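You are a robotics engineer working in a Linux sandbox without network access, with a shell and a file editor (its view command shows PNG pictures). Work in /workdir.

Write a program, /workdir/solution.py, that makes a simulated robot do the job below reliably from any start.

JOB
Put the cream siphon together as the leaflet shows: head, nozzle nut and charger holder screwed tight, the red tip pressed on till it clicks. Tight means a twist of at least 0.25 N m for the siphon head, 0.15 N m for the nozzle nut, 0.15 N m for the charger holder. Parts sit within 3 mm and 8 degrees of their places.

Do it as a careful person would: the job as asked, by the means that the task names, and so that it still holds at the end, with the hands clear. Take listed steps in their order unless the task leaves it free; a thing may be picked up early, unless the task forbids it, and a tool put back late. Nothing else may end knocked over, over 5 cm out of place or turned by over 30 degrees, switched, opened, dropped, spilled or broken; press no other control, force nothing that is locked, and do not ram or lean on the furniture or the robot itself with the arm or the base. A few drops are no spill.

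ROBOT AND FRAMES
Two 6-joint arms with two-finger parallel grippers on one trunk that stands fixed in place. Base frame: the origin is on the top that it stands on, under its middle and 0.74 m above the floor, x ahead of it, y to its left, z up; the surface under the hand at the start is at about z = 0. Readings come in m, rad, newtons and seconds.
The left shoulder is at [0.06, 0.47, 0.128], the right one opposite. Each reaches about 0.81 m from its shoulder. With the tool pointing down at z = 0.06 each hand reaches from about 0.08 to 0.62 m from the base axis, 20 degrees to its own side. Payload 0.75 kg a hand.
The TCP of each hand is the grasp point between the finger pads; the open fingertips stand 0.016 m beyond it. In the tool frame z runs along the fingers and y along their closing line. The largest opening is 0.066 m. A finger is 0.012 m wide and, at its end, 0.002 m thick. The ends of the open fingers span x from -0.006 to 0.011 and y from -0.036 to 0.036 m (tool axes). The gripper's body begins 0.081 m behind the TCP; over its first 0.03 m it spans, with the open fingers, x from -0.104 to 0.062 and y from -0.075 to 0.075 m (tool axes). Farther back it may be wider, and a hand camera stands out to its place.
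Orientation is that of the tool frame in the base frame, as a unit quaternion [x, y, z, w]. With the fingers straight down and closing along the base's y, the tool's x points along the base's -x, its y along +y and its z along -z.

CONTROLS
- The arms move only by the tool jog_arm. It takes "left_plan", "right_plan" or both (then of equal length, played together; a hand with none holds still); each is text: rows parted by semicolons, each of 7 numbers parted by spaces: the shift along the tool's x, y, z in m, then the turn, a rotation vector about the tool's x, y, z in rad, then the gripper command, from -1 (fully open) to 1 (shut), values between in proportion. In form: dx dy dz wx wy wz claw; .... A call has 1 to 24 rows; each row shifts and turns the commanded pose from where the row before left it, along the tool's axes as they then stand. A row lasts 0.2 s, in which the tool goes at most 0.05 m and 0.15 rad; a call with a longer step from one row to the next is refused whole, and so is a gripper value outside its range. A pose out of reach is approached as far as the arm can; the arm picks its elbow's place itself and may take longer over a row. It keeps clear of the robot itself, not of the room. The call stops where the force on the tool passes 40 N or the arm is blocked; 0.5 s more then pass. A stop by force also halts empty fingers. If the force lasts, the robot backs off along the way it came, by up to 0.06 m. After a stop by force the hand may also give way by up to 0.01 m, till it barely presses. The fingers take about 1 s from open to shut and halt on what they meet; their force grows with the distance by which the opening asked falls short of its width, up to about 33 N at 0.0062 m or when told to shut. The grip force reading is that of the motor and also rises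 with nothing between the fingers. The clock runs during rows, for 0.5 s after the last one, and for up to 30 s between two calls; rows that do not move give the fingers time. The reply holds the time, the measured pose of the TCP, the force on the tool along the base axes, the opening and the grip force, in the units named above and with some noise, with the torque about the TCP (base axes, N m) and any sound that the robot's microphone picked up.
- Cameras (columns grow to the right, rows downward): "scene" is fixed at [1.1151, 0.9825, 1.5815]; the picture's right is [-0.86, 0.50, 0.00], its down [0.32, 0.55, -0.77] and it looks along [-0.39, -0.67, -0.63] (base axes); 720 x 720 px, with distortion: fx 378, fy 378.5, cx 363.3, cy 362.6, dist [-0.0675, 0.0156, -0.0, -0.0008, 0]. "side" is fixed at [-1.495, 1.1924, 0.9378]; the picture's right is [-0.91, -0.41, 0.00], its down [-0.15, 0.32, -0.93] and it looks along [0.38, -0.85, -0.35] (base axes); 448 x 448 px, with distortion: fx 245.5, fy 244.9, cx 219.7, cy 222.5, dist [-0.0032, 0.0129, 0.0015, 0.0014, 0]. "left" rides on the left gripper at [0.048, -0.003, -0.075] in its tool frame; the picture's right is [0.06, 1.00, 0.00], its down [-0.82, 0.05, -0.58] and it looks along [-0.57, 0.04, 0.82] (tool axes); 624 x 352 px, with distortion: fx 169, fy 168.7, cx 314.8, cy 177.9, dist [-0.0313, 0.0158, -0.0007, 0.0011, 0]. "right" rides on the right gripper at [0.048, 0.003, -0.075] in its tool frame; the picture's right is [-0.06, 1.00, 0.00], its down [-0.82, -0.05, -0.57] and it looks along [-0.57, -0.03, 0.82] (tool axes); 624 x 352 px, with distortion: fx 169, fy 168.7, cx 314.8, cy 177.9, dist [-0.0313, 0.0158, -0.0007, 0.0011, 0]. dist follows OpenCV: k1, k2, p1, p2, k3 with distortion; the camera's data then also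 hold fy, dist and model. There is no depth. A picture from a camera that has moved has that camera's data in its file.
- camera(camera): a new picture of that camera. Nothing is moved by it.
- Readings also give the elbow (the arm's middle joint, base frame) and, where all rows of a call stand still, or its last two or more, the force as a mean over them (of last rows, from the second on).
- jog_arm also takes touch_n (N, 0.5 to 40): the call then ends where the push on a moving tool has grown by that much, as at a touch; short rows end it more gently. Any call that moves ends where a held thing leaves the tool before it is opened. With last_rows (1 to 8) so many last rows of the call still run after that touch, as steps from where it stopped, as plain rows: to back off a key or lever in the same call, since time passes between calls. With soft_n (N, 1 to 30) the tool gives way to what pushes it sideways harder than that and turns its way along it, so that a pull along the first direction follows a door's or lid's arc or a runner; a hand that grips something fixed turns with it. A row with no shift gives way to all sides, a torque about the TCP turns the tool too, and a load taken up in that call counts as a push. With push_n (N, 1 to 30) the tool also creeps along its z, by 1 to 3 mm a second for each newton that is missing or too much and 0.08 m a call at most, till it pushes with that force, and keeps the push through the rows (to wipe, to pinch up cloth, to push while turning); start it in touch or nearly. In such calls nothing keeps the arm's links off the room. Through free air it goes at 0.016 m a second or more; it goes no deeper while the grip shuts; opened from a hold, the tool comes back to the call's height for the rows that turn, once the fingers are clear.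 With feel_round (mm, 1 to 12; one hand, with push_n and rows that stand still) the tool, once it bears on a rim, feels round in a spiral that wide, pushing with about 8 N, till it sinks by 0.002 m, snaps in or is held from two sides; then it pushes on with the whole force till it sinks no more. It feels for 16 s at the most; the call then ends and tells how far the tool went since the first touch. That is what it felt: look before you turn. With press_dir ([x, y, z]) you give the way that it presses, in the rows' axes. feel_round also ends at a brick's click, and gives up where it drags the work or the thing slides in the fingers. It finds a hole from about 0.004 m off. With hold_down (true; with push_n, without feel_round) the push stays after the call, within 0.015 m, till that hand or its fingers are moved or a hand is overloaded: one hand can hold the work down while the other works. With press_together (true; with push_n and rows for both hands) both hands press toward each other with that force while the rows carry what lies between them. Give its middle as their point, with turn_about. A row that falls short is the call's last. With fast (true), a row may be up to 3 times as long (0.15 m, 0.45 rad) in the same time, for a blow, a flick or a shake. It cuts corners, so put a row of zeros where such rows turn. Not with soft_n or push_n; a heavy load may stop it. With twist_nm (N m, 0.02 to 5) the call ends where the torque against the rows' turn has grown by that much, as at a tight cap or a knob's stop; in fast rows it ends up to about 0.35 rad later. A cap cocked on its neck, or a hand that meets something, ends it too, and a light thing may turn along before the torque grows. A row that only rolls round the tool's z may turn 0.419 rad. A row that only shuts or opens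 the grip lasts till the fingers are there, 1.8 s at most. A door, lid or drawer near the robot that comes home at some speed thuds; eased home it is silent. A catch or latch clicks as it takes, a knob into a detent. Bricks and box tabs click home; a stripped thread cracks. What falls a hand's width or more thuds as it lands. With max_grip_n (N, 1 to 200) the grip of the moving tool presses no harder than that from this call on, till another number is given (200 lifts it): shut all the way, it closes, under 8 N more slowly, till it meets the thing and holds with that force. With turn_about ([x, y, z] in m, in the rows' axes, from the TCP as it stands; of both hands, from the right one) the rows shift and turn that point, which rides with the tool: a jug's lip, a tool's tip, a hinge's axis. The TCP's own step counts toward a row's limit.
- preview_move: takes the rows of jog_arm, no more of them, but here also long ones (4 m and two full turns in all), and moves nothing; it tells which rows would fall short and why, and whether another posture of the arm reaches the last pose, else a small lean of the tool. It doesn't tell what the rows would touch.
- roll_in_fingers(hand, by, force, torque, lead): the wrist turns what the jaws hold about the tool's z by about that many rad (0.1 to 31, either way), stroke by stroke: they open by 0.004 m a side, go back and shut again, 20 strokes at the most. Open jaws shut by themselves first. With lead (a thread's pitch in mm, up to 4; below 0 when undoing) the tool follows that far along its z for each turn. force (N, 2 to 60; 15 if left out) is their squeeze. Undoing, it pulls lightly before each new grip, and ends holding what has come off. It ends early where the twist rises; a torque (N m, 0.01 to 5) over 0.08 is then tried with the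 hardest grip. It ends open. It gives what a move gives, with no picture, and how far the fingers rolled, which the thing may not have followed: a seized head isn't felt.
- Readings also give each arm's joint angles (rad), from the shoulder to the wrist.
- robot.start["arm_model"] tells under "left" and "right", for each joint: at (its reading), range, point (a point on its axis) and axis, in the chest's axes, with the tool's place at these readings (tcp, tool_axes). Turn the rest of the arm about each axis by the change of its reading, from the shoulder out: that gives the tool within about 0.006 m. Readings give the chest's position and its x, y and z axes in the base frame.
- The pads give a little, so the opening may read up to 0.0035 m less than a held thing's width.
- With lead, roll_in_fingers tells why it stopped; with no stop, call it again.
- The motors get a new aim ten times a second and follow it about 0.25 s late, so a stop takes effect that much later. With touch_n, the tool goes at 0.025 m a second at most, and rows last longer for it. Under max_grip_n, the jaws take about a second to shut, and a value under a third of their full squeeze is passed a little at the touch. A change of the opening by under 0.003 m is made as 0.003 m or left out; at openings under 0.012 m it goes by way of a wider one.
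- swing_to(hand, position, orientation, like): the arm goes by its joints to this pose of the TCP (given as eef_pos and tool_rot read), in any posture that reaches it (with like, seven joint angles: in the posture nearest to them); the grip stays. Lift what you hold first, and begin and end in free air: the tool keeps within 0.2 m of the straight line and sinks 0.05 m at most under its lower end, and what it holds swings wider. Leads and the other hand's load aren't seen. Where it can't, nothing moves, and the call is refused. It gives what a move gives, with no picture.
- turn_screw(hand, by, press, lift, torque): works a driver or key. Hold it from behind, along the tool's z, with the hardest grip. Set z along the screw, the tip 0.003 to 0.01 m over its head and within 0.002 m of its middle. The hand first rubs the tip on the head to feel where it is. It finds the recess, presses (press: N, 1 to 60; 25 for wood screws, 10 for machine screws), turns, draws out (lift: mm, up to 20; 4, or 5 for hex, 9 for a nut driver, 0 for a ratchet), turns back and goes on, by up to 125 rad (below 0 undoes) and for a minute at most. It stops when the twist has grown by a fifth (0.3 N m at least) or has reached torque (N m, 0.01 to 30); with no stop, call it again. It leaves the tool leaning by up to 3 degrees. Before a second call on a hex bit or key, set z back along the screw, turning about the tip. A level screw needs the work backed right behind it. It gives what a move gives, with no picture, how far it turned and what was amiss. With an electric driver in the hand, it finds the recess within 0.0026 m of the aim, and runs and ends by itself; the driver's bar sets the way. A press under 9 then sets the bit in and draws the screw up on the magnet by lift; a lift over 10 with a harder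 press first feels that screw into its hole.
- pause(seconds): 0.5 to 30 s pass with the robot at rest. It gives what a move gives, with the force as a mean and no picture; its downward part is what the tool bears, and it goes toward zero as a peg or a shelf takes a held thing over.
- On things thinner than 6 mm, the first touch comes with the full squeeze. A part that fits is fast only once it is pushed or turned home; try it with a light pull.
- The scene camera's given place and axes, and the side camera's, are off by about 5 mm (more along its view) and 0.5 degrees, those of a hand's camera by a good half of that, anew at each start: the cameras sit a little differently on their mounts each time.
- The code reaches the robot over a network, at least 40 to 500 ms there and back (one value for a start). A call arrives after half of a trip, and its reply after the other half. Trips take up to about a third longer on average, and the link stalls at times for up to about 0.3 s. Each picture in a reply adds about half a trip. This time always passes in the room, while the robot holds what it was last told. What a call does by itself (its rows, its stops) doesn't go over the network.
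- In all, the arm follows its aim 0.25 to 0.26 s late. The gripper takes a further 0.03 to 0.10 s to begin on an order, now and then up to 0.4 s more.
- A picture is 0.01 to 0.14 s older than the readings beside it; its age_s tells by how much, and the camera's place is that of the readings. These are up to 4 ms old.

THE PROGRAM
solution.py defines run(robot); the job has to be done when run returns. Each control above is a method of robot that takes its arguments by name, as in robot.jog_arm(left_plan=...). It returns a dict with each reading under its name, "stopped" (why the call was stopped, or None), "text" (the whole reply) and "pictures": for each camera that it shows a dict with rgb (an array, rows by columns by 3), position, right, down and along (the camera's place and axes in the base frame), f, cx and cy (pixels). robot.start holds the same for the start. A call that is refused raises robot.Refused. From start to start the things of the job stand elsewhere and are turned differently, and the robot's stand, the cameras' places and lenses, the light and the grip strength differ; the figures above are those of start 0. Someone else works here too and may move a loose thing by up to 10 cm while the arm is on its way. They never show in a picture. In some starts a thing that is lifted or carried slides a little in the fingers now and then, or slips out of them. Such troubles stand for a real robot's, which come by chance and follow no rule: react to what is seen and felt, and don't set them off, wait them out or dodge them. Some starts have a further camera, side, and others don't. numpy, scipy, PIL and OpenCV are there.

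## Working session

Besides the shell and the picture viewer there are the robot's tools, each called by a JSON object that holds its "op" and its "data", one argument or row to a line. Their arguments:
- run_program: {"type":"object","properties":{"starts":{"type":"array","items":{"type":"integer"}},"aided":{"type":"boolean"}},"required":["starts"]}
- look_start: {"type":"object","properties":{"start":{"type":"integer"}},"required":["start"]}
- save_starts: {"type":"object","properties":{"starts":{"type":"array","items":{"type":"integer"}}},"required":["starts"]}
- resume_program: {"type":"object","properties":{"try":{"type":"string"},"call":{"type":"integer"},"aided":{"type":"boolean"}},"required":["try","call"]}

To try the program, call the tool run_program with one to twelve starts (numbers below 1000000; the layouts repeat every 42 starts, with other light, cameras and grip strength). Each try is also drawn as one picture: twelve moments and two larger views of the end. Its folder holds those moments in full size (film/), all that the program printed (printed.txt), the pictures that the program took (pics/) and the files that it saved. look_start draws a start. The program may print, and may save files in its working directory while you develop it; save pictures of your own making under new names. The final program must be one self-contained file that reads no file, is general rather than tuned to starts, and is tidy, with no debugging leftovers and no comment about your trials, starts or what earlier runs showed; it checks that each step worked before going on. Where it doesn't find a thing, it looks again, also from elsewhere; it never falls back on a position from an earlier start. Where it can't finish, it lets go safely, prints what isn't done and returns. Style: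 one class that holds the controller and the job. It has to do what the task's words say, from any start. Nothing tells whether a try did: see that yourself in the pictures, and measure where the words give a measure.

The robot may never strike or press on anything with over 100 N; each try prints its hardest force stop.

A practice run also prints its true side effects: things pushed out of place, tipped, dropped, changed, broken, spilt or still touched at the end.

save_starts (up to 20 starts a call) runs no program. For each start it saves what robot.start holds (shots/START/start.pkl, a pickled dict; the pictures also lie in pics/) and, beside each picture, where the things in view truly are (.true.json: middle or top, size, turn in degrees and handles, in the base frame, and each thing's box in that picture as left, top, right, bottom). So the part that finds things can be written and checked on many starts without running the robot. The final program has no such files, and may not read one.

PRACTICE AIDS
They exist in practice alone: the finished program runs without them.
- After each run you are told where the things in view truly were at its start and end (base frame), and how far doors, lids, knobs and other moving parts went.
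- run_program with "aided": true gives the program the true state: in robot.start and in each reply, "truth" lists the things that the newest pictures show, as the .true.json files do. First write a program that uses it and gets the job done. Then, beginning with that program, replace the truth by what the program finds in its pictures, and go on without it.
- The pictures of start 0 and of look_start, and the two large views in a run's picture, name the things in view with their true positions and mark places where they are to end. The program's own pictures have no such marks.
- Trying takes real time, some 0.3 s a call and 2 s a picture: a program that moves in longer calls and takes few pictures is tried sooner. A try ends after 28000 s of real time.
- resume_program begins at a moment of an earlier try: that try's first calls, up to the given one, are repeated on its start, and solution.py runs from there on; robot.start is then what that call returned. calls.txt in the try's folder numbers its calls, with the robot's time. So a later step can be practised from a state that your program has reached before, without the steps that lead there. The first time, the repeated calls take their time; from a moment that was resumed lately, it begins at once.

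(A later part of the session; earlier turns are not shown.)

```bash
cd /workdir; ls -la; cat dev.py; cat solution.py
```

```text
total 118200
drwxr-xr-x  8 agent agent     4096 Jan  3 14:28 .
drwxr-xr-x 22 root  root      4096 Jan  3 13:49 ..
drwxr-xr-x  2 agent agent     4096 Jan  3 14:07 __pycache__
-rw-r--r--  1 agent agent     2925 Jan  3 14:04 ba.py
-rw-r--r--  1 agent agent 53259563 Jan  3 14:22 cal0.pkl
-rw-r--r--  1 agent agent     5388 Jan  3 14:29 dev.py
-rw-r--r--  1 agent agent     7092 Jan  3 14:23 fit.py
-rw-r--r--  1 agent agent     1184 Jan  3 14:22 geo.py
drwxr-xr-x  2 agent agent     4096 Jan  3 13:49 pics
-rw-r--r--  1 agent agent      966 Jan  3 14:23 poses0.pkl
drwxr-xr-x  7 agent agent     4096 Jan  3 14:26 runs
-rw-r--r--  1 agent agent     2944 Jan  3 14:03 sfm.py
drwxr-xr-x 42 agent agent     4096 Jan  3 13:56 shots
-rw-r--r--  1 agent agent     1444 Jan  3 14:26 solution.py
drwxr-xr-x  3 agent agent     4096 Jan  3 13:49 start0
-rw-r--r--  1 agent agent     1642 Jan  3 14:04 t1.py
-rw-r--r--  1 agent agent      875 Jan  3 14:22 t2.py
-rw-r--r--  1 agent agent     1403 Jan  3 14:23 t3.py
-rw-r--r--  1 agent agent     3849 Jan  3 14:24 t4.py
-rw-r--r--  1 agent agent     2042 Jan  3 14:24 t5.py
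-rw-r--r--  1 agent agent      855 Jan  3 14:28 t6.py
-rw-r--r--  1 agent agent     1143 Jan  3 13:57 tools.py
-rw-r--r--  1 agent agent 67670874 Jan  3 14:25 tr2.pkl
drwxr-xr-x  2 agent agent     4096 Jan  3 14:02 v
"""development helpers (not part of the final program)"""
import numpy as np, pickle, time, os
from scipy.spatial.transform import Rotation as Rot
SIDE={'left':1.0,'right':-1.0}
LO=np.array([-3.05433,-1.81514,0.03491,-3.05433,-1.8326,-3.05433]); HI=np.array([3.05433,1.22173,3.10669,3.05433,2.19911,3.05433])
UP=np.hypot(0.05955,0.3); UA=np.arctan2(0.05955,0.3); FORE=0.3; HAND=0.1997
def rx(a): c,s=np.cos(a),np.sin(a); return np.array([[1,0,0],[0,c,-s],[0,s,c]])
def ry(a): c,s=np.cos(a),np.sin(a); return np.array([[c,0,s],[0,1,0],[-s,0,c]])
def rz(a): c,s=np.cos(a),np.sin(a); return np.array([[c,-s,0],[s,c,0],[0,0,1]])
def T(R,p):
    M=np.eye(4); M[:3,:3]=R; M[:3,3]=p; return M
def inv(M): return T(M[:3,:3].T,-M[:3,:3].T@M[:3,3])
def rv(R): return Rot.from_matrix(R).as_rotvec()
def ex(v): return Rot.from_rotvec(v).as_matrix()
def unit(v): v=np.asarray(v,float); return v/np.linalg.norm(v)
def chain(h,q):
    s=SIDE[h]; S=np.array([0.06,0.47*s,0.128])
    R1=rz(-s*q[0]); R2=R1@ry(q[1]); E=S+R2@np.array([0.05955,0,0.3])
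    R3=R2@ry(q[2]-np.pi/2); W=E+R3[:,0]*FORE
    R4=R3@rx(-s*q[3]); R5=R4@ry(q[4]); R6=R5@rx(-s*q[5])
    R=R6@ry(np.pi/2); P=W+R[:,2]*HAND
    axes=np.array([[0,0,-s],R1[:,1],R1[:,1],-s*R3[:,0],R4[:,1],-s*R5[:,0]])
    pts=np.array([S,S,E,W,W,W])
    return T(R,P),axes,pts
def fk(h,q): return chain(h,q)[0]
def jac(h,q):
    M,a,p=chain(h,q); return np.vstack([np.cross(a,M[:3,3]-p).T,a.T])
def ik_all(h,M):
    s=SIDE[h]; S=np.array([0.06,0.47*s,0.128]); W=M[:3,3]-HAND*M[:3,2]; d=W-S
    hd=np.arctan2(d[1],d[0]); r=np.hypot(d[0],d[1]); L=np.hypot(r,d[2])
    c=(UP**2+L**2-FORE**2)/(2*UP*L)
    if abs(c)>1: return []
    a=np.arctan2(r,d[2])-np.arccos(c); q2=a-UA
    e=np.array([r-UP*np.sin(a),d[2]-UP*np.cos(a)]); pit=-np.arctan2(e[1],e[0]); q3=pit-q2+np.pi/2
    R3=rz(hd)@ry(pit); A=R3.T@M[:3,:3]@ry(-np.pi/2); out=[]
    for sg in (1,-1):
        b=sg*np.arccos(np.clip(A[0,0],-1,1)); a4=np.arctan2(sg*A[1,0],-sg*A[2,0]); a6=np.arctan2(sg*A[0,1],sg*A[0,2])
        out.append(np.array([-s*hd,q2,q3,-s*a4,b,-s*a6]))
    return out
def ik(h,M,near=None,margin=0.02):
    c=[q for q in ik_all(h,M) if np.all(q>LO+margin) and np.all(q<HI-margin)]
    if not c: return None
    if near is None: near=np.array([1,0,1,0,1.5,0])
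    return min(c,key=lambda q:np.abs(q-near).sum())
def frame(z,x):
    z=unit(z); x=unit(np.asarray(x,float)-z*np.dot(x,z)); return np.column_stack([x,np.cross(z,x),z])
def qof(r,h): return np.array(r[h+'_joint angles'])[[0,1,3,4,5,6]]
def poseof(r,h): return T(Rot.from_quat(r[h+'_tool_rot']).as_matrix(),r[h+'_eef_pos'])
def camT(p):
    R=np.column_stack([p['right'],p['down'],p['along']]); u,_,vt=np.linalg.svd(R); return T(u@vt,p['position'])
class Dev:
    def __init__(s,robot):
        s.r=robot; s.last=robot.start; s.log=[('start',{},robot.start,None)]
        s.cmd={h:poseof(s.last,h) for h in SIDE}; s.g={h:-1.0 for h in SIDE}
    def call(s,name,**k):
        r=getattr(s.r,name)(**k)
        if 'left_eef_pos' in r: s.last=r
        s.log.append((name,k,r,{h:s.cmd[h].copy() for h in SIDE})); return r
    def pose(s,h): return poseof(s.last,h)
    def q(s,h): return qof(s.last,h)
    def rows(s,h,Ms,g=None,**k):
        if g is not None: s.g[h]=g
        r=None
        for i in range(0,len(Ms),24):
            out=[]
            for M in Ms[i:i+24]:
                D=inv(s.cmd[h])@M; s.cmd[h]=M
                out.append(' '.join('%.6f'%v for v in [*D[:3,3],*rv(D[:3,:3]),s.g[h]]))
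            r=s.call('jog_arm',**{h+'_plan':'; '.join(out)},**k)
            if r['stopped']: print('stopped',r['stopped']); break
        return r
    def line(s,h,M,v=0.03,w=0.12,g=None,hold=0,**k):
        A=s.cmd[h]; d=M[:3,3]-A[:3,3]; o=rv(M[:3,:3]@A[:3,:3].T)
        n=int(max(1,np.ceil(np.linalg.norm(d)/v),np.ceil(np.linalg.norm(o)/w)))
        Ms=[T(ex(o*t)@A[:3,:3],A[:3,3]+d*t) for t in np.arange(1,n+1)/n]
        return s.rows(h,Ms+[Ms[-1]]*hold,g,**k)
    def joints(s,h,q1,g=None,hold=0,v=0.04,w=0.13):
        q0=ik(h,s.cmd[h],s.q(h),-0.05); n=1
        while True:
            Ms=[fk(h,q0+(q1-q0)*t) for t in np.arange(0,n+1)/n]
            D=[inv(a)@b for a,b in zip(Ms,Ms[1:])]
            if max(np.linalg.norm(d[:3,3]) for d in D)<v and max(np.linalg.norm(rv(d[:3,:3])) for d in D)<w: break
            n+=1
        return s.rows(h,Ms[1:]+[Ms[-1]]*hold,g)
    def pic(s,h): return s.call('camera',camera=h)['pictures'][h]
    def save(s,name='log.pkl'): pickle.dump(s.log,open(name,'wb'))
MOUNT={'left':T(ex([-0.49093,-0.46212,1.45862]),[0.04666,-0.00191,-0.07487]),'right':T(ex([-0.46961,-0.49889,1.57499]),[0.04784,0.00341,-0.07487])}
def down(yaw,tilt=0.0,lean=0.0):
    """tool pointing down, camera looking toward heading yaw; tilt pitches the fingers toward that heading"""
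    return rz(yaw)@ry(-tilt)@rx(lean)@np.diag([-1,1,-1.0])
def rough_points(h,q):
    M,a,p=chain(h,q); P=[]
    for z,xs,ys in [(0.016,(-.006,.011),.036),(-0.02,(-.015,.015),.05),(-0.05,(-.025,.025),.07),(-0.081,(-.104,.062),.075),(-0.11,(-.104,.062),.075),(-0.15,(-.104,.05),.06),(-0.2,(-.04,.04),.04)]:
        for x in np.linspace(*xs,7):
            for y in np.linspace(-ys,ys,9): P.append([x,y,z])
    return np.array(P)@M[:3,:3].T+M[:3,3]
def qfine(r,h):
    q=qof(r,h); J=jac(h,q)[:3]; e=np.array(r[h+'_eef_pos'])-fk(h,q)[:3,3]
    return q+np.linalg.solve(J.T@J/1.2e-4**2+np.eye(6)/7e-4**2,J.T@e/1.2e-4**2)
import sys; sys.path.insert(0,'/workdir')
from dev import *
OFF={'right':np.array([20,6,-2,-51,6,-52])*1e-3,'left':np.zeros(6)}
def run(robot):
    d=Dev(robot); h='right'
    def go(p,R,g=None): d.joints(h,ik(h,T(R,p),d.q(h))-OFF[h],g=g,hold=2)
    try:
        for p in ([0.12,-0.01,0.22],[0.1,-0.2,0.06]):
            go([p[0],p[1],0.24],down(1.5),1); go(p,down(1.5))
            q0=ik(h,d.cmd[h],d.q(h)); d.log.append(('mark',{},{},None))
            for a in list(range(0,41,10))+[44,48]+list(range(44,-9,-4))+list(range(-4,45,4)):
                d.rows(h,[fk(h,q0+a*1e-3*np.array([1,-1,1,1,-1,1]))]*2)
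            d.call('pause',seconds=2)
        go([0.1,-0.2,0.03],down(1.5)); d.log.append(('mark',{},{},None))
        d.line(h,T(d.cmd[h][:3,:3],d.cmd[h][:3,3]-[0,0,0.03]),v=0.002,touch_n=3)
        d.call('jog_arm',right_plan='0 0 0 0 0 0 1; 0 0 0 0 0 0 1')
        d.call('jog_arm',right_plan='0 0 0 0 0 0 1; 0 0 0 0 0 0 1;0 0 0 0 0 0 1; 0 0 0 0 0 0 1',push_n=15)
        d.call('jog_arm',right_plan='0 0 0 0 0 0 1; 0 0 0 0 0 0 1')
        d.call('jog_arm',right_plan='0 0 -0.02 0 0 0 1; 0 0 0 0 0 0 1')
        d.call('jog_arm',right_plan='0 0 -0.03 0 0 0 1; 0 0 0 0 0 0 0')
        d.call('roll_in_fingers',hand=h,by=3.0,lead=2.0,torque=0.2)
        d.call('jog_arm',right_plan='0 0 0 0 0 0 0; 0 0 0 0 0 0 0')
        for g in [-1,-0.5,0,0.5,0.7,0.9]: d.call('jog_arm',right_plan='0 0 0 0 0 0 %f'%g)
    finally:
        d.save()
```

```bash
cd /workdir; for f in tools.py sfm.py ba.py geo.py fit.py; do echo "#### $f"; cat $f; done
```

```text
#### tools.py
import cv2, numpy as np, json, glob, os
def mont(files, out, cols=2, scale=1.0, rot=False, labels=None, crop=None):
    ims=[]
    for i,f in enumerate(files):
        im=cv2.imread(f) if isinstance(f,str) else f
        if crop is not None: im=im[crop[1]:crop[3],crop[0]:crop[2]]
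        if rot: im=cv2.rotate(im,cv2.ROTATE_180)
        im=cv2.resize(im,None,fx=scale,fy=scale,interpolation=cv2.INTER_CUBIC if scale>1 else cv2.INTER_AREA)
        lab=labels[i] if labels else (f[-28:] if isinstance(f,str) else str(i))
        cv2.putText(im,str(lab),(4,14),cv2.FONT_HERSHEY_SIMPLEX,0.45,(0,255,255),1)
        ims.append(im)
    h=max(i.shape[0] for i in ims); w=max(i.shape[1] for i in ims)
    rows=(len(ims)+cols-1)//cols
    M=np.zeros((rows*h,cols*w,3),np.uint8)
    for i,im in enumerate(ims):
        M[(i//cols)*h:(i//cols)*h+im.shape[0],(i%cols)*w:(i%cols)*w+im.shape[1]]=im
    cv2.imwrite(out,M)
def truth(s):
    T={}
    for c in ['scene','left','right','side']:
        try:
            for t in json.load(open(f'shots/{s}/pics/000_{c}.true.json'))['things']: T[t['name']]=t
        except FileNotFoundError: pass
    return T
#### sfm.py
from dev import *
import cv2, sys
from scipy.optimize import least_squares
from scipy.sparse import lil_matrix
np.set_printoptions(precision=4,suppress=True,linewidth=170)
def K(p): return np.array([[p['f'],0,p['cx']],[0,p['fy'],p['cy']],[0,0,1]])
def undist(p,uv):
    return cv2.undistortPointsIter(np.asarray(uv,np.float64).reshape(-1,1,2),K(p),np.array(p['dist']),None,None,(3,50,1e-10)).reshape(-1,2)
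def finger_mask():
    m=np.full((352,624),255,np.uint8)
    cv2.fillPoly(m,[np.array([[0,188],[130,186],[255,140],[266,162],[222,300],[190,351],[0,351]]),np.array([[623,165],[490,168],[364,134],[357,158],[425,296],[460,351],[623,351]])],0)
    return m
def views(log,hands=('left','right')):
    out=[]
    for i,(n,k,r,cmd) in enumerate(log):
        if 'left_eef_pos' in r: last=r
        if n=='camera' and k['camera'] in hands:
            h=k['camera']; p=r['pictures'][h]
            out.append(dict(h=h,p=p,q=ik(h,camT(p)@inv(MOUNT[h]),qof(last,h),-0.1),q0=qof(last,h),r=last,truth=r.get('truth'),cmd=cmd[h] if cmd else None,i=i,w=last[h+'_grip_width']))
    return out
def feats(v):
    g=cv2.cvtColor(v['p']['rgb'],cv2.COLOR_RGB2GRAY)
    k,d=cv2.SIFT_create(contrastThreshold=0.02).detectAndCompute(g,finger_mask())
    d=np.sqrt(d/d.sum(1,keepdims=True))
    uv=np.array([x.pt for x in k])-0.25
    v['uv']=uv; v['d']=d; v['n']=undist(v['p'],uv); v['C']=camT(v['p'])
def match(a,b,tol=0.1):
    S=a['d']@b['d'].T; j=S.argmax(1); s=np.sort(S,1)[:,-2:]; ok=(S.argmax(0)[j]==np.arange(len(j)))&(np.sqrt(2-2*s[:,1].clip(max=1))<0.8*np.sqrt(2-2*s[:,0].clip(max=1)))
    i=np.nonzero(ok)[0]; j=j[i]
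    if len(i)<10: return None
    ra=np.c_[a['n'][i],np.ones(len(i))]@a['C'][:3,:3].T; rb=np.c_[b['n'][j],np.ones(len(i))]@b['C'][:3,:3].T
    ra/=np.linalg.norm(ra,axis=1)[:,None]; rb/=np.linalg.norm(rb,axis=1)[:,None]
    t=unit(b['C'][:3,3]-a['C'][:3,3]); n=np.cross(t,ra); n/=np.linalg.norm(n,axis=1)[:,None]
    k=np.abs((n*rb).sum(1))<0.2; i,j=i[k],j[k]
    if len(i)<10: return None
    E,m=cv2.findEssentialMat(a['n'][i],b['n'][j],np.eye(3),cv2.RANSAC,0.999,1.0/169)
    if m is None: return None
    m=m.ravel()>0
    return (i[m],j[m]) if m.sum()>=10 else None
def tracks(V):
    par={}
    def f(x):
        while par.setdefault(x,x)!=x: x=par[x]
        return x
    for a in range(len(V)):
        for b in range(a+1,len(V)):
            m=match(V[a],V[b])
            if m is None: continue
            for i,j in zip(*m): par[f((a,i))]=f((b,j))
    G={}
    for x in list(par): G.setdefault(f(x),[]).append(x)
    return [g for g in G.values() if len(g)>=3 and len({x[0] for x in g})==len(g)]
if __name__=='__main__':
    log=pickle.load(open(sys.argv[1]+'/log.pkl','rb')); V=[v for v in views(log) if v['w']>0.06]
    for v in V: feats(v)
    tr=tracks(V); print(len(V),[len(v['uv']) for v in V]); print(len(tr),np.bincount([x[0] for t in tr for x in t]))
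    pickle.dump((V,tr),open(sys.argv[1]+'/tracks.pkl','wb'))
#### ba.py
from sfm import *
def triang(C,rays):
    A=np.zeros((3,3)); b=np.zeros(3)
    for c,r in zip(C,rays):
        P=np.eye(3)-np.outer(r,r); A+=P; b+=P@c
    return np.linalg.solve(A+1e-6*np.eye(3),b)
def skew(v):
    S=np.zeros(v.shape[:-1]+(3,3)); S[...,0,1]=-v[...,2]; S[...,0,2]=v[...,1]; S[...,1,0]=v[...,2]; S[...,1,2]=-v[...,0]; S[...,2,0]=-v[...,1]; S[...,2,1]=v[...,0]; return S
def bundle(V,tr,model,x0,sig,iters=25,X=None,scales=None,verbose=False):
    """model(x)-> (n,4,4) camera poses; bearing residuals in px"""
    ci=np.array([a for t in tr for a,b in t]); pi=np.array([k for k,t in enumerate(tr) for _ in t])
    ob=np.array([V[a]['n'][b] for t in tr for a,b in t]); ob=np.c_[ob,np.ones(len(ob))]; ob/=np.linalg.norm(ob,axis=1)[:,None]
    x=x0.copy(); C=model(x); n=len(V); m=len(tr)
    if X is None:
        X=[]
        for k in range(m):
            s=pi==k; c=C[ci[s]]; r=np.einsum('nij,nj->ni',c[:,:3,:3],ob[s]); p=triang(c[:,:3,3],r)
            dd=np.mean(((p-c[:,:3,3])*r).sum(1))
            if not 0.1<dd<3: p=c[0,:3,3]+r[0]*1.0
            X.append(p)
        X=np.array(X)
    for it in range(iters):
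        sc=max(0.5,10*0.7**it) if scales is None else scales
        C=model(x); D=np.zeros((n,6,len(x)))
        for j in range(len(x)):
            e=np.zeros(len(x)); e[j]=1e-6; C2=model(x+e)
            D[:,:3,j]=(C2[:,:3,3]-C[:,:3,3])/1e-6; dR=C2[:,:3,:3]@C[:,:3,:3].transpose(0,2,1); D[:,3:,j]=np.stack([dR[:,2,1],dR[:,0,2],dR[:,1,0]],1)/1e-6
        d=X[pi]-C[ci,:3,3]; L=np.linalg.norm(d,axis=1); u=d/L[:,None]; ow=np.einsum('nij,nj->ni',C[ci,:3,:3],ob)
        r=(u-ow)*169; e=np.linalg.norm(r,axis=1); w=1/(1+(e/sc)**2)/0.3**2
        Jp=(np.eye(3)-u[:,:,None]*u[:,None,:])/L[:,None,None]*169; Jc=np.concatenate([-Jp,skew(ow)*169],2)
        Hp=np.zeros((m,3,3)); np.add.at(Hp,pi,w[:,None,None]*Jp.transpose(0,2,1)@Jp)
        Lp=np.zeros(m); Lp[pi]=L; Hp+=np.eye(3)*(1/(0.3*Lp)**2)[:,None,None]
        gp=np.zeros((m,3)); np.add.at(gp,pi,w[:,None]*np.einsum('nij,ni->nj',Jp,r))
        Hc=np.zeros((n,6,6)); np.add.at(Hc,ci,w[:,None,None]*Jc.transpose(0,2,1)@Jc)
        gc=np.zeros((n,6)); np.add.at(gc,ci,w[:,None]*np.einsum('nij,ni->nj',Jc,r))
        B=np.zeros((m,n,6,3)); B[pi,ci]=w[:,None,None]*Jc.transpose(0,2,1)@Jp; B=B.reshape(m,6*n,3)
        Hi=np.linalg.inv(Hp); BH=B@Hi
        S=-BH.transpose(1,0,2).reshape(6*n,-1)@B.transpose(1,0,2).reshape(6*n,-1).T
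        for i in range(n): S[6*i:6*i+6,6*i:6*i+6]+=Hc[i]
        g=gc.ravel()-np.einsum('mij,mj->i',BH,gp); Df=D.reshape(6*n,-1)
        H=Df.T@S@Df+np.diag(1/sig**2); dx=-np.linalg.solve(H,Df.T@g+(x-x0)/sig**2)
        dX=-np.einsum('mij,mj->mi',Hi,gp+np.einsum('mij,i->mj',B,Df@dx))
        nr=np.linalg.norm(dX,axis=1); dX*=np.minimum(1,0.4*Lp/np.maximum(nr,1e-9))[:,None]
        x=x+dx; X=X+dX
        if verbose: print(it,np.median(e),np.mean(e<1))
    return x,X,e,np.sqrt(np.diag(np.linalg.inv(H))),ci,pi
#### geo.py
from sfm import *
from tools import mont
def proj(v,P,C=None):
    C=v['C'] if C is None else C; p=v['p']; X=(P-C[:3,3])@C[:3,:3]; z=np.maximum(X[...,2],1e-4)
    x,y=X[...,0]/z,X[...,1]/z; r=np.minimum(x*x+y*y,9); k=p['dist']; g=1+k[0]*r+k[1]*r*r
    return np.stack([p['f']*(x*g+2*k[2]*x*y+k[3]*(r+2*x*x))+p['cx'],p['fy']*(y*g+k[2]*(r+2*y*y)+2*k[3]*x*y)+p['cy']],-1)
def unwarp(v,c,a,hw,z0,z1,s=8,gain=1.3):
    a=unit(a); d=c-v['C'][:3,3]; r=unit(np.cross(d,a))
    U,Z=np.meshgrid(np.arange(-hw*s,hw*s+1)/s,np.arange(z1*s,z0*s-1,-1)/s)
    uv=proj(v,c+(U[...,None]*r+Z[...,None]*a)*1e-3).astype(np.float32)
    im=cv2.remap(v['p']['rgb'][...,::-1].copy(),uv[...,0],uv[...,1],cv2.INTER_CUBIC); im=np.clip(255*(im/255.)**0.75*1.05,0,255).astype(np.uint8)
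    for z in range(int(np.ceil(z0/5))*5,z1+1,5):
        y=int((z1-z)*s); cv2.line(im,(0,y),(10,y),(0,255,255),1); cv2.putText(im,str(z),(12,y+4),0,0.35,(0,255,255),1)
        for u in range(-hw//5*5,hw+1,5): cv2.circle(im,(int((u+hw)*s),y),1,(0,255,0) if u else (255,255,0),-1)
    el=np.degrees(np.arcsin(-unit(d)@a)); cv2.putText(im,'el %.0f d %.0f'%(el,1000*np.linalg.norm(d)),(40,14),0,0.45,(255,255,255),1)
    return im
#### fit.py
from geo import *
# closed profiles (r, z, crease weight), counter-clockwise, in mm
SH={
 'bottle':[((0,0),[(0,0,0),(30,0,1),(30,7,1),(29.8,107,0),(28.6,114,0),(24.6,124,0),(24.6,127,0),(25,128,0),(25,140,1),(22,140,1),(22,124,0),(27,108,0),(27,8,0),(0,8,0)])],
 'head':[((0,0),[(0,22,0),(25.5,22,0),(25.5,0,1),(30,0,1),(30,15,0.5),(29.3,16,0),(29,22,0),(26,29,1),(0,29,0)]),
         ((16,0),[(4,25,0),(7,25,0),(7,29,0.5),(7,46,1),(5.2,46,0.5),(4,44.5,1)]),
         ((-14,0),[(5,25,0),(10,25,0),(10,29,0.5),(10,42,1),(7,42,0.5),(5,40,1)])],
 'piston':[((0,0),[(0,0,0),(3.5,0,1),(3.5,17,0),(6,17,1),(6,26,1),(0,26,0)])],
 'charger':[((0,0),[(0,0,0),(4,0,1),(4,10,0.5),(7,14.5,0),(8.9,20,0),(8.9,56,0),(7.3,61,0),(4.2,64,0.5),(0,64,0)])],
 'nut':[((0,0),[(7.5,0,1),(11.4,0,1),(11.4,18,0.5),(11,22,1),(4.5,22,0.5),(4.5,34,1),(3,34,1),(3,18,0),(7.5,18,0)])],
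 'tip':[((0,0),[(4.8,0,1),(8,0,1),(8,15,0),(9.3,25,0),(8.4,33,0),(6,38,1),(4.6,38,1)])],
 'holder':[((0,0),[(10.5,0,1),(13.5,0,1),(13.5,66,0),(11,73,1),(0,73,0),(0,69,0),(10.5,69,0)])],
 'gasket':[((0,0),[(16,0,1),(20,0,1),(21,8,0),(23.5,8,1),(23.5,11,1),(16,11,1)])],
}
def build(spec):
    out=[]
    for at,prof in spec:
        P=np.array(prof,float); poly=P[:,:2]; m=np.concatenate([poly,poly[::-1]*[-1,1]])
        im=np.zeros((int(poly[:,1].max()*4)+48,int(poly[:,0].max()*8)+48),np.uint8); o=np.array([im.shape[1]//2,24])
        for s in (1,-1): cv2.fillPoly(im,[np.round((poly*[s,1]*4+o)*16).astype(np.int32)],1,shift=4)
        depth=cv2.distanceTransform(im,cv2.DIST_L2,5)[:,o[0]:]/4
        d=np.roll(poly,-1,0)-poly; n=np.c_[d[:,1],-d[:,0]]; n/=np.linalg.norm(n,axis=1)[:,None]+1e-9
        out.append(dict(at=np.r_[at,0.0],poly=poly,w=P[:,2],n=n,depth=depth))
    return out
def hidden(model,P,C,tol=0.55):
    d=C-P; L=np.linalg.norm(d,axis=1,keepdims=True); t=np.minimum(np.r_[0.7*1.32**np.arange(9),np.arange(8,150,2.5)],L)
    Q=P[:,None]+d[:,None]/L[:,None]*t[...,None]; out=np.zeros(len(P),bool)
    for s in model:
        D=s['depth']; i=np.clip(Q[...,2]*4+24.5,0,D.shape[0]-1).astype(int); j=np.minimum(np.hypot(Q[...,0]-s['at'][0],Q[...,1]-s['at'][1])*4+.5,D.shape[1]-1).astype(int)
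        out|=(D[i,j]>tol).any(1)
    return out
def outline(model,C,step):
    """points (mm), tangents, outward normals, contour flag, weight, (solid, vertex, fraction, angle)"""
    P=[];Tn=[];N=[];F=[];W=[];I=[]
    for k,s in enumerate(model):
        c=C-s['at']; rho=np.hypot(c[0],c[1]); ph=np.arctan2(c[1],c[0]); poly=s['poly']; m=len(poly)
        for i,(r,z) in enumerate(poly):
            if r<=0: continue
            n0,n1=s['n'][i-1],s['n'][i]; a=ph+np.linspace(-np.pi,np.pi,max(8,int(2*np.pi*r/step)),endpoint=False)+0.01
            dr=rho*np.cos(a-ph)-r; dz=c[2]-z; f0=n0[0]*dr+n0[1]*dz>0; f1=n1[0]*dr+n1[1]*dz>0
            cont=(f0!=f1)&(n0[0]*n1[1]-n0[1]*n1[0]>0); ok=cont|((s['w'][i]>0)&f0&f1); a=a[ok]; e=np.c_[np.cos(a),np.sin(a),0*a]; nm=n0+n1
            P.append(s['at']+e*r+[0,0,z]); Tn.append(np.c_[-e[:,1],e[:,0],0*a]); N.append(e*nm[0]+[0,0,nm[1]]); F.append(cont[ok]); W.append(np.where(cont[ok],1,s['w'][i])); I.append(np.c_[0*a+k,0*a+i,0*a,a])
            r2,z2=poly[(i+1)%m]
            if n1[0]>0.05 and r2>0:
                co=(r-n1[1]*(c[2]-z)/n1[0])/max(rho,1e-6)
                if abs(co)<1:
                    n=max(1,int(round(np.hypot(r2-r,z2-z)/step))); t=(np.arange(n)+.5)/n
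                    for sg in (1,-1):
                        a=ph+sg*np.arccos(co); e=np.array([np.cos(a),np.sin(a),0])
                        P.append(s['at']+np.outer(r+(r2-r)*t,e)+np.outer(z+(z2-z)*t,[0,0,1])); Tn.append(np.tile(e*(r2-r)+[0,0,z2-z],(n,1))); N.append(np.tile(e*n1[0]+[0,0,n1[1]],(n,1))); F.append(np.ones(n,bool)); W.append(np.ones(n)); I.append(np.c_[0*t+k,0*t+i,t,0*t+a])
    P,Tn,N,F,W,I=map(np.concatenate,(P,Tn,N,F,W,I)); ok=~hidden(model,P,C)
    return P[ok],Tn[ok]/np.linalg.norm(Tn[ok],axis=1)[:,None],N[ok],F[ok],W[ok],I[ok]
def measure(model,M,v,R=4,px=2.0):
    C=(inv(M)@v['C'])[:3,3]*1000; mid=M[:3,3]+M[:3,2]*model[0]['poly'][:,1].max()/2000
    d=np.linalg.norm(mid-v['C'][:3,3]); P,Tn,N,F,W,I=outline(model,C,px*d*1000/169)
    Pw=P@M[:3,:3].T/1000+M[:3,3]; uv=proj(v,Pw); t=proj(v,Pw+Tn@M[:3,:3].T*1e-4)-uv; tl=np.linalg.norm(t,axis=1); t/=tl[:,None]+1e-12
    n=np.c_[-t[:,1],t[:,0]]; n*=np.sign(((proj(v,Pw+N@M[:3,:3].T*1e-4)-uv)*n).sum(1)+1e-12)[:,None]
    ok=(uv>3).all(1)&(uv<[620,348]).all(1)&((Pw-v['C'][:3,3])@v['C'][:3,2]>0.02); ij=np.clip(uv,0,[623,351]).astype(int)
    ok&=(v['mask'][ij[:,1],ij[:,0]]>0)|((Pw-v['C'][:3,3])@v['C'][:3,2]<0.05)
    if ok.sum()<5: return None
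    P,Pw,uv,t,n,F,W,I=P[ok],Pw[ok],uv[ok],t[ok],n[ok],F[ok],W[ok],I[ok]
    s=np.arange(-2*R-2,2*R+3)*0.5; c=0
    for k in (-1,0,1):
        g=(uv[:,None]+n[:,None]*s[None,:,None]+t[:,None]*k*0.8).astype(np.float32); c=c+cv2.remap(v['f'],g[...,0],g[...,1],cv2.INTER_CUBIC,borderMode=cv2.BORDER_REPLICATE)/3
    G=np.linalg.norm(c[:,2:]-c[:,:-2],axis=2); g0,g1,g2=G[:,:-2],G[:,1:-1],G[:,2:]
    pk=(g1>=g0)&(g1>g2); off=s[2:-2]+0.25*(g2-g0)/np.maximum(2*g1-g0-g2,1e-6)*pk
    st=np.where(pk,g1*g1/(g1*g1+6**2),0); j=np.argsort(-st,1)[:,:5]
    return dict(P=P,Pw=Pw,uv=uv,n=n,off=np.take_along_axis(off,j,1),st=np.take_along_axis(st,j,1),W=W,F=F,I=I,v=v)
def prep(v):
    v['f']=cv2.GaussianBlur(v['p']['rgb'].astype(np.float32),(0,0),0.5); v['mask']=finger_mask(); return v
def solve(J,off,st,W,sig,prior,sigmas):
    x=np.zeros(J.shape[1])
    for s in sigmas:
        r=off-(J@x)[:,None]; p=st*np.exp(-0.5*(r/s)**2); p/=p.sum(1,keepdims=True)+0.15
        w=p.sum(1)*W/s**2*0.5; b=(p*off).sum(1)*W/s**2*0.5
        H=J.T@(J*w[:,None])+np.diag(1/sig**2); x=np.linalg.solve(H,J.T@b-prior/sig**2)
    r=off-(J@x)[:,None]; return x,H,(st*np.exp(-0.5*(r/0.6)**2)).max(1)
def pjac(m,M):
    v=m['v']; G=np.stack([((proj(v,m['Pw']+e*1e-5)-m['uv'])*m['n']).sum(1)/1e-5 for e in np.eye(3)],1)
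    return G,np.c_[G,np.cross(m['Pw']-M[:3,3],G)]
def fit(model,M,Vs,sig,R=(5,3,2)):
    sig=np.array(sig,float); tot=np.zeros(6)
    for r in R:
        ms=[m for m in (measure(model,M,v,r) for v in Vs) if m]
        if not ms: return M,0,None
        J=np.concatenate([pjac(m,M)[1] for m in ms]); cat=lambda k:np.concatenate([m[k] for m in ms])
        x,H,sc=solve(J,cat('off'),cat('st'),cat('W'),sig,tot,np.geomspace(r*0.6,max(0.5,r*0.2),10)); tot+=x
        M=T(ex(x[3:])@M[:3,:3],M[:3,3]+x[:3])
    return M,np.average(sc,weights=cat('W')),H
def draw(model,M,v,size=330,pad=1.5):
    m=measure(model,M,v,2,1.5)
    if m is None: return np.zeros((size,size,3),np.uint8)
    c=(m['uv'].min(0)+m['uv'].max(0))/2; h=max(np.ptp(m['uv'],axis=0).max()*pad/2,15); k=size/2/h
    im=cv2.warpAffine(v['p']['rgb'][...,::-1].copy(),np.array([[-k,0,size/2+k*c[0]],[0,-k,size/2+k*c[1]]]),(size,size),flags=cv2.INTER_CUBIC)
    im=np.clip(255*(im/255.)**0.8,0,255).astype(np.uint8)
    for u,f in zip(m['uv'],m['F']): cv2.circle(im,tuple(np.round((size/2-k*(u-c))*8).astype(int)),7,(0,255,0) if f else (255,255,0),-1,cv2.LINE_AA,3)
    return im
def axis_pose(p,a,x=(1,0,0.01)): return T(frame(a,x),p)
```

```bash
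cd /workdir; cat t1.py t3.py t5.py; ls runs/*; ls start0/pics
```

```text
from ba import *
V,tr=pickle.load(open('runs/004_start0/tracks.pkl','rb')); n=len(V)
def grav(h,q):
    M,a,p=chain(h,q); S,E,W=p[0],p[2],p[3]
    pts=[((S+E)/2,0.8,1),((E+W)/2,0.7,2),(W+0.09*M[:3,2]-0.02*M[:3,0],0.9,5)]
    return np.array([sum(m*9.81*np.cross(c-p[j],[0,0,-1])@a[j] for c,m,l in pts if l>=j) for j in range(6)])
for v in V: v['g']=grav(v['h'],v['q']); v['dq']=ik(v['h'],v['cmd'],v['q'],-0.1)-v['q']
gm=np.mean([v['g'] for v in V],0); print(gm,np.std([v['g'] for v in V],0))
def run(name,feat,fs,noise=0.0):
    k=len(feat(V[0])); F=np.array([feat(v) for v in V]).reshape(n,k,6)
    def model(x):
        Mt=T(ex(x[9:12]),x[6:9]); c=x[12:12+6*k].reshape(k,6); z=x[12+6*k:].reshape(-1,6) if noise else np.zeros((n,6))
        return np.array([fk(v['h'],v['q']+x[:6]+(F[i]*c).sum(0)+z[i])@Mt@MOUNT[v['h']] for i,v in enumerate(V)])
    sig=np.r_[[0.04]*6,[0.003]*3,[0.006]*3,np.repeat(fs,6),[noise]*(6*n if noise else 0)]
    x,X,e,sd,ci,pi=bundle(V,tr,model,np.zeros(len(sig)),sig,iters=16)
    print(name,'med %.3f'%np.median(e),'cost %.1f'%np.log(1+(e/0.5)**2).sum()); print(x[:12+6*k].reshape(-1,6)*1000); 
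    if k: print('sd',sd[12:12+6*k].reshape(-1,6)*1000)
    if noise: print('noise rms',x[12+6*k:].reshape(-1,6).std(0)*1000)
    return x,X,model
run('const',lambda v:[],[])
run('noise',lambda v:[],[],0.001)
run('grav',lambda v:[v['g']-gm],[0.03])
run('lag',lambda v:[v['dq']],[0.3])
run('sin',lambda v:[np.sin(v['q']),np.cos(v['q'])],[0.02,0.02])
run('grav+lag+sin',lambda v:[v['g']-gm,v['dq'],np.sin(v['q']),np.cos(v['q'])],[0.03,0.3,0.02,0.02])
run('grav+lag+noise',lambda v:[v['g']-gm,v['dq']],[0.03,0.3],0.001)
from fit import *
V,x=pickle.load(open('cal0.pkl','rb')); V=[prep(v) for v in V if v['w']>0.06]
def sel(p,dmax,run=None):
    out=[]
    for v in V:
        uv=proj(v,p); d=np.linalg.norm(p-v['C'][:3,3])
        if d<dmax and (run is None or v['run']==run) and 20<uv[0]<600 and 15<uv[1]<335 and v['mask'][int(uv[1]),int(uv[0])] and (p-v['C'][:3,3])@v['C'][:3,2]>0.7*d: out.append((d,v))
    return [v for d,v in sorted(out,key=lambda a:a[0])]
Z=[0,0,1.]
INIT={'bottle':(axis_pose([0.345,0.006,0.01],Z),0.1,0.4),'head':(T(rz(np.radians(15)),[0.2265,0.0055,0.01]),0.03,0.25),'piston':(axis_pose([0.177,0.066,0],Z),0.02,0.3),'charger':(axis_pose([0.367,-0.209,0.01],Z),0.03,0.3),'gasket':(axis_pose([0.459,0.153,0.01],Z),0.005,0.4)}
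if __name__=='__main__':
    ims=[]; res={}
    for n,(M,zc,dm) in INIT.items():
        mod=build(SH[n]); Vs=sel(M[:3,3]+[0,0,zc],dm)
        M2,sc,H=fit(mod,M,Vs,[0.01,0.01,0.01,0.002,0.002,0.3 if n=='head' else 1e-4]); res[n]=M2
        print(n,len(Vs),round(sc,2),(M2[:3,3]-M[:3,3])*1000,rv(M2[:3,:3]))
        for v in Vs[:14]:
            M3,s3,H=fit(mod,M2,[v],[0.002]*3+[1e-4]*3,R=(3,2)); d=M3[:3,3]-M2[:3,3]; u=unit(M2[:3,3]+[0,0,zc]-v['C'][:3,3]); print('%s(%.1f %.1f %.1f)'%(v['h'][0],*((d-u*(d@u))*1000)),end=' ')
        print(); ims+=[draw(mod,M2,v,300) for v in Vs[:5]]
    mont(ims,'v/a.png',cols=5,labels=['']*50); pickle.dump(res,open('poses0.pkl','wb'))
from ba import *
import os
def grav(h,q):
    M,a,p=chain(h,q); S,E,W=p[0],p[2],p[3]
    pts=[((S+E)/2,0.8,1),((E+W)/2,0.7,2),(W+0.09*M[:3,2]-0.02*M[:3,0],0.9,5)]
    return np.array([sum(m*9.81*np.cross(c-p[j],[0,0,-1])@a[j] for c,m,l in pts if l>=j) for j in range(6)])
if not os.path.exists('tr2.pkl'):
    V=[]
    for run in ['004','005']: V+=views(pickle.load(open(f'runs/{run}_start0/log.pkl','rb')))
    U=[v for v in V if v['w']>0.06]; U=[v for i,v in enumerate(U) if i not in (36,52,54,56,57,53,55)]
    for v in U: feats(v)
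    tr=tracks(U); pickle.dump((U,tr),open('tr2.pkl','wb'))
U,tr=pickle.load(open('tr2.pkl','rb'))
for v in U: v['g']=grav(v['h'],v['q']); v['dq']=ik(v['h'],v['cmd'],v['q'],-0.1)-v['q']
def cam(v,o,ext):
    q=v['q']+o[:6]; k=12; B=np.eye(4); dl=np.zeros(3)
    for e in ext:
        y=o[k:k+6]; k+=6
        if e=='grav': q=q+y*v['g']
        if e=='sgrav': q=q+y*np.tanh(v['g']/0.05)
        if e=='lag': q=q+y*np.tanh(v['dq']/0.003)
        if e=='scale': q=q+y*(v['q']-[1,0.3,1.2,0,1.5,0.5])
        if e=='sin': q=q+y*np.sin(v['q'])
        if e=='cos': q=q+y*np.cos(v['q'])
        if e=='base': S=np.array([0.06,0.47*SIDE[v['h']],0]); R=ex([y[3],y[4],0]); B=T(R,S-R@S+y[:3])
        if e=='len': dl=y
    M,a,p=chain(v['h'],q); M[:3,3]+=dl[0]*unit(p[2]-p[0])+dl[1]*unit(p[3]-p[2])+dl[2]*a[1]
    return B@M@T(ex(o[9:12]),o[6:9])@MOUNT[v['h']]
PR=dict(grav=0.01,sgrav=0.005,lag=0.005,scale=0.02,sin=0.01,cos=0.01,base=0.003,len=0.002)
def go(ext,X=None,x1=None):
    k=12+6*len(ext); sig=np.tile(np.r_[[0.04]*6,[0.003]*3,[0.006]*3,np.repeat([PR[e] for e in ext],6)],2)
    model=lambda x:np.array([cam(v,x[:k] if v['h']=='left' else x[k:],ext) for v in U])
    x,X,e,sd,ci,pi=bundle(U,tr,model,np.zeros(2*k),sig,iters=14)
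    print(ext,'med %.3f cost %.1f'%(np.median(e),np.log(1+(e/0.5)**2).sum())); print(np.round(np.c_[x[:k].reshape(-1,6),x[k:].reshape(-1,6)]*1000,1))
    return x,model(x)
if __name__=='__main__':
    for ext in [[],['grav'],['sgrav'],['lag'],['scale'],['base'],['len']]: go(ext)
runs/003_start0:
calls.txt
film
film.png
pics
printed.txt
solution.py

runs/004_start0:
calls.txt
film
film.png
log.pkl
pics
printed.txt
solution.py
tracks.pkl

runs/005_start0:
calls.txt
film
film.png
log.pkl
pics
printed.txt
solution.py

runs/006_start0:
calls.txt
film
film.png
log.pkl
pics
printed.txt
solution.py

runs/006_start1:
calls.txt
film
film.png
log.pkl
pics
printed.txt
solution.py
000_left.json
000_left.png
000_right.json
000_right.png
000_scene.json
000_scene.png
000_side.json
000_side.png
```

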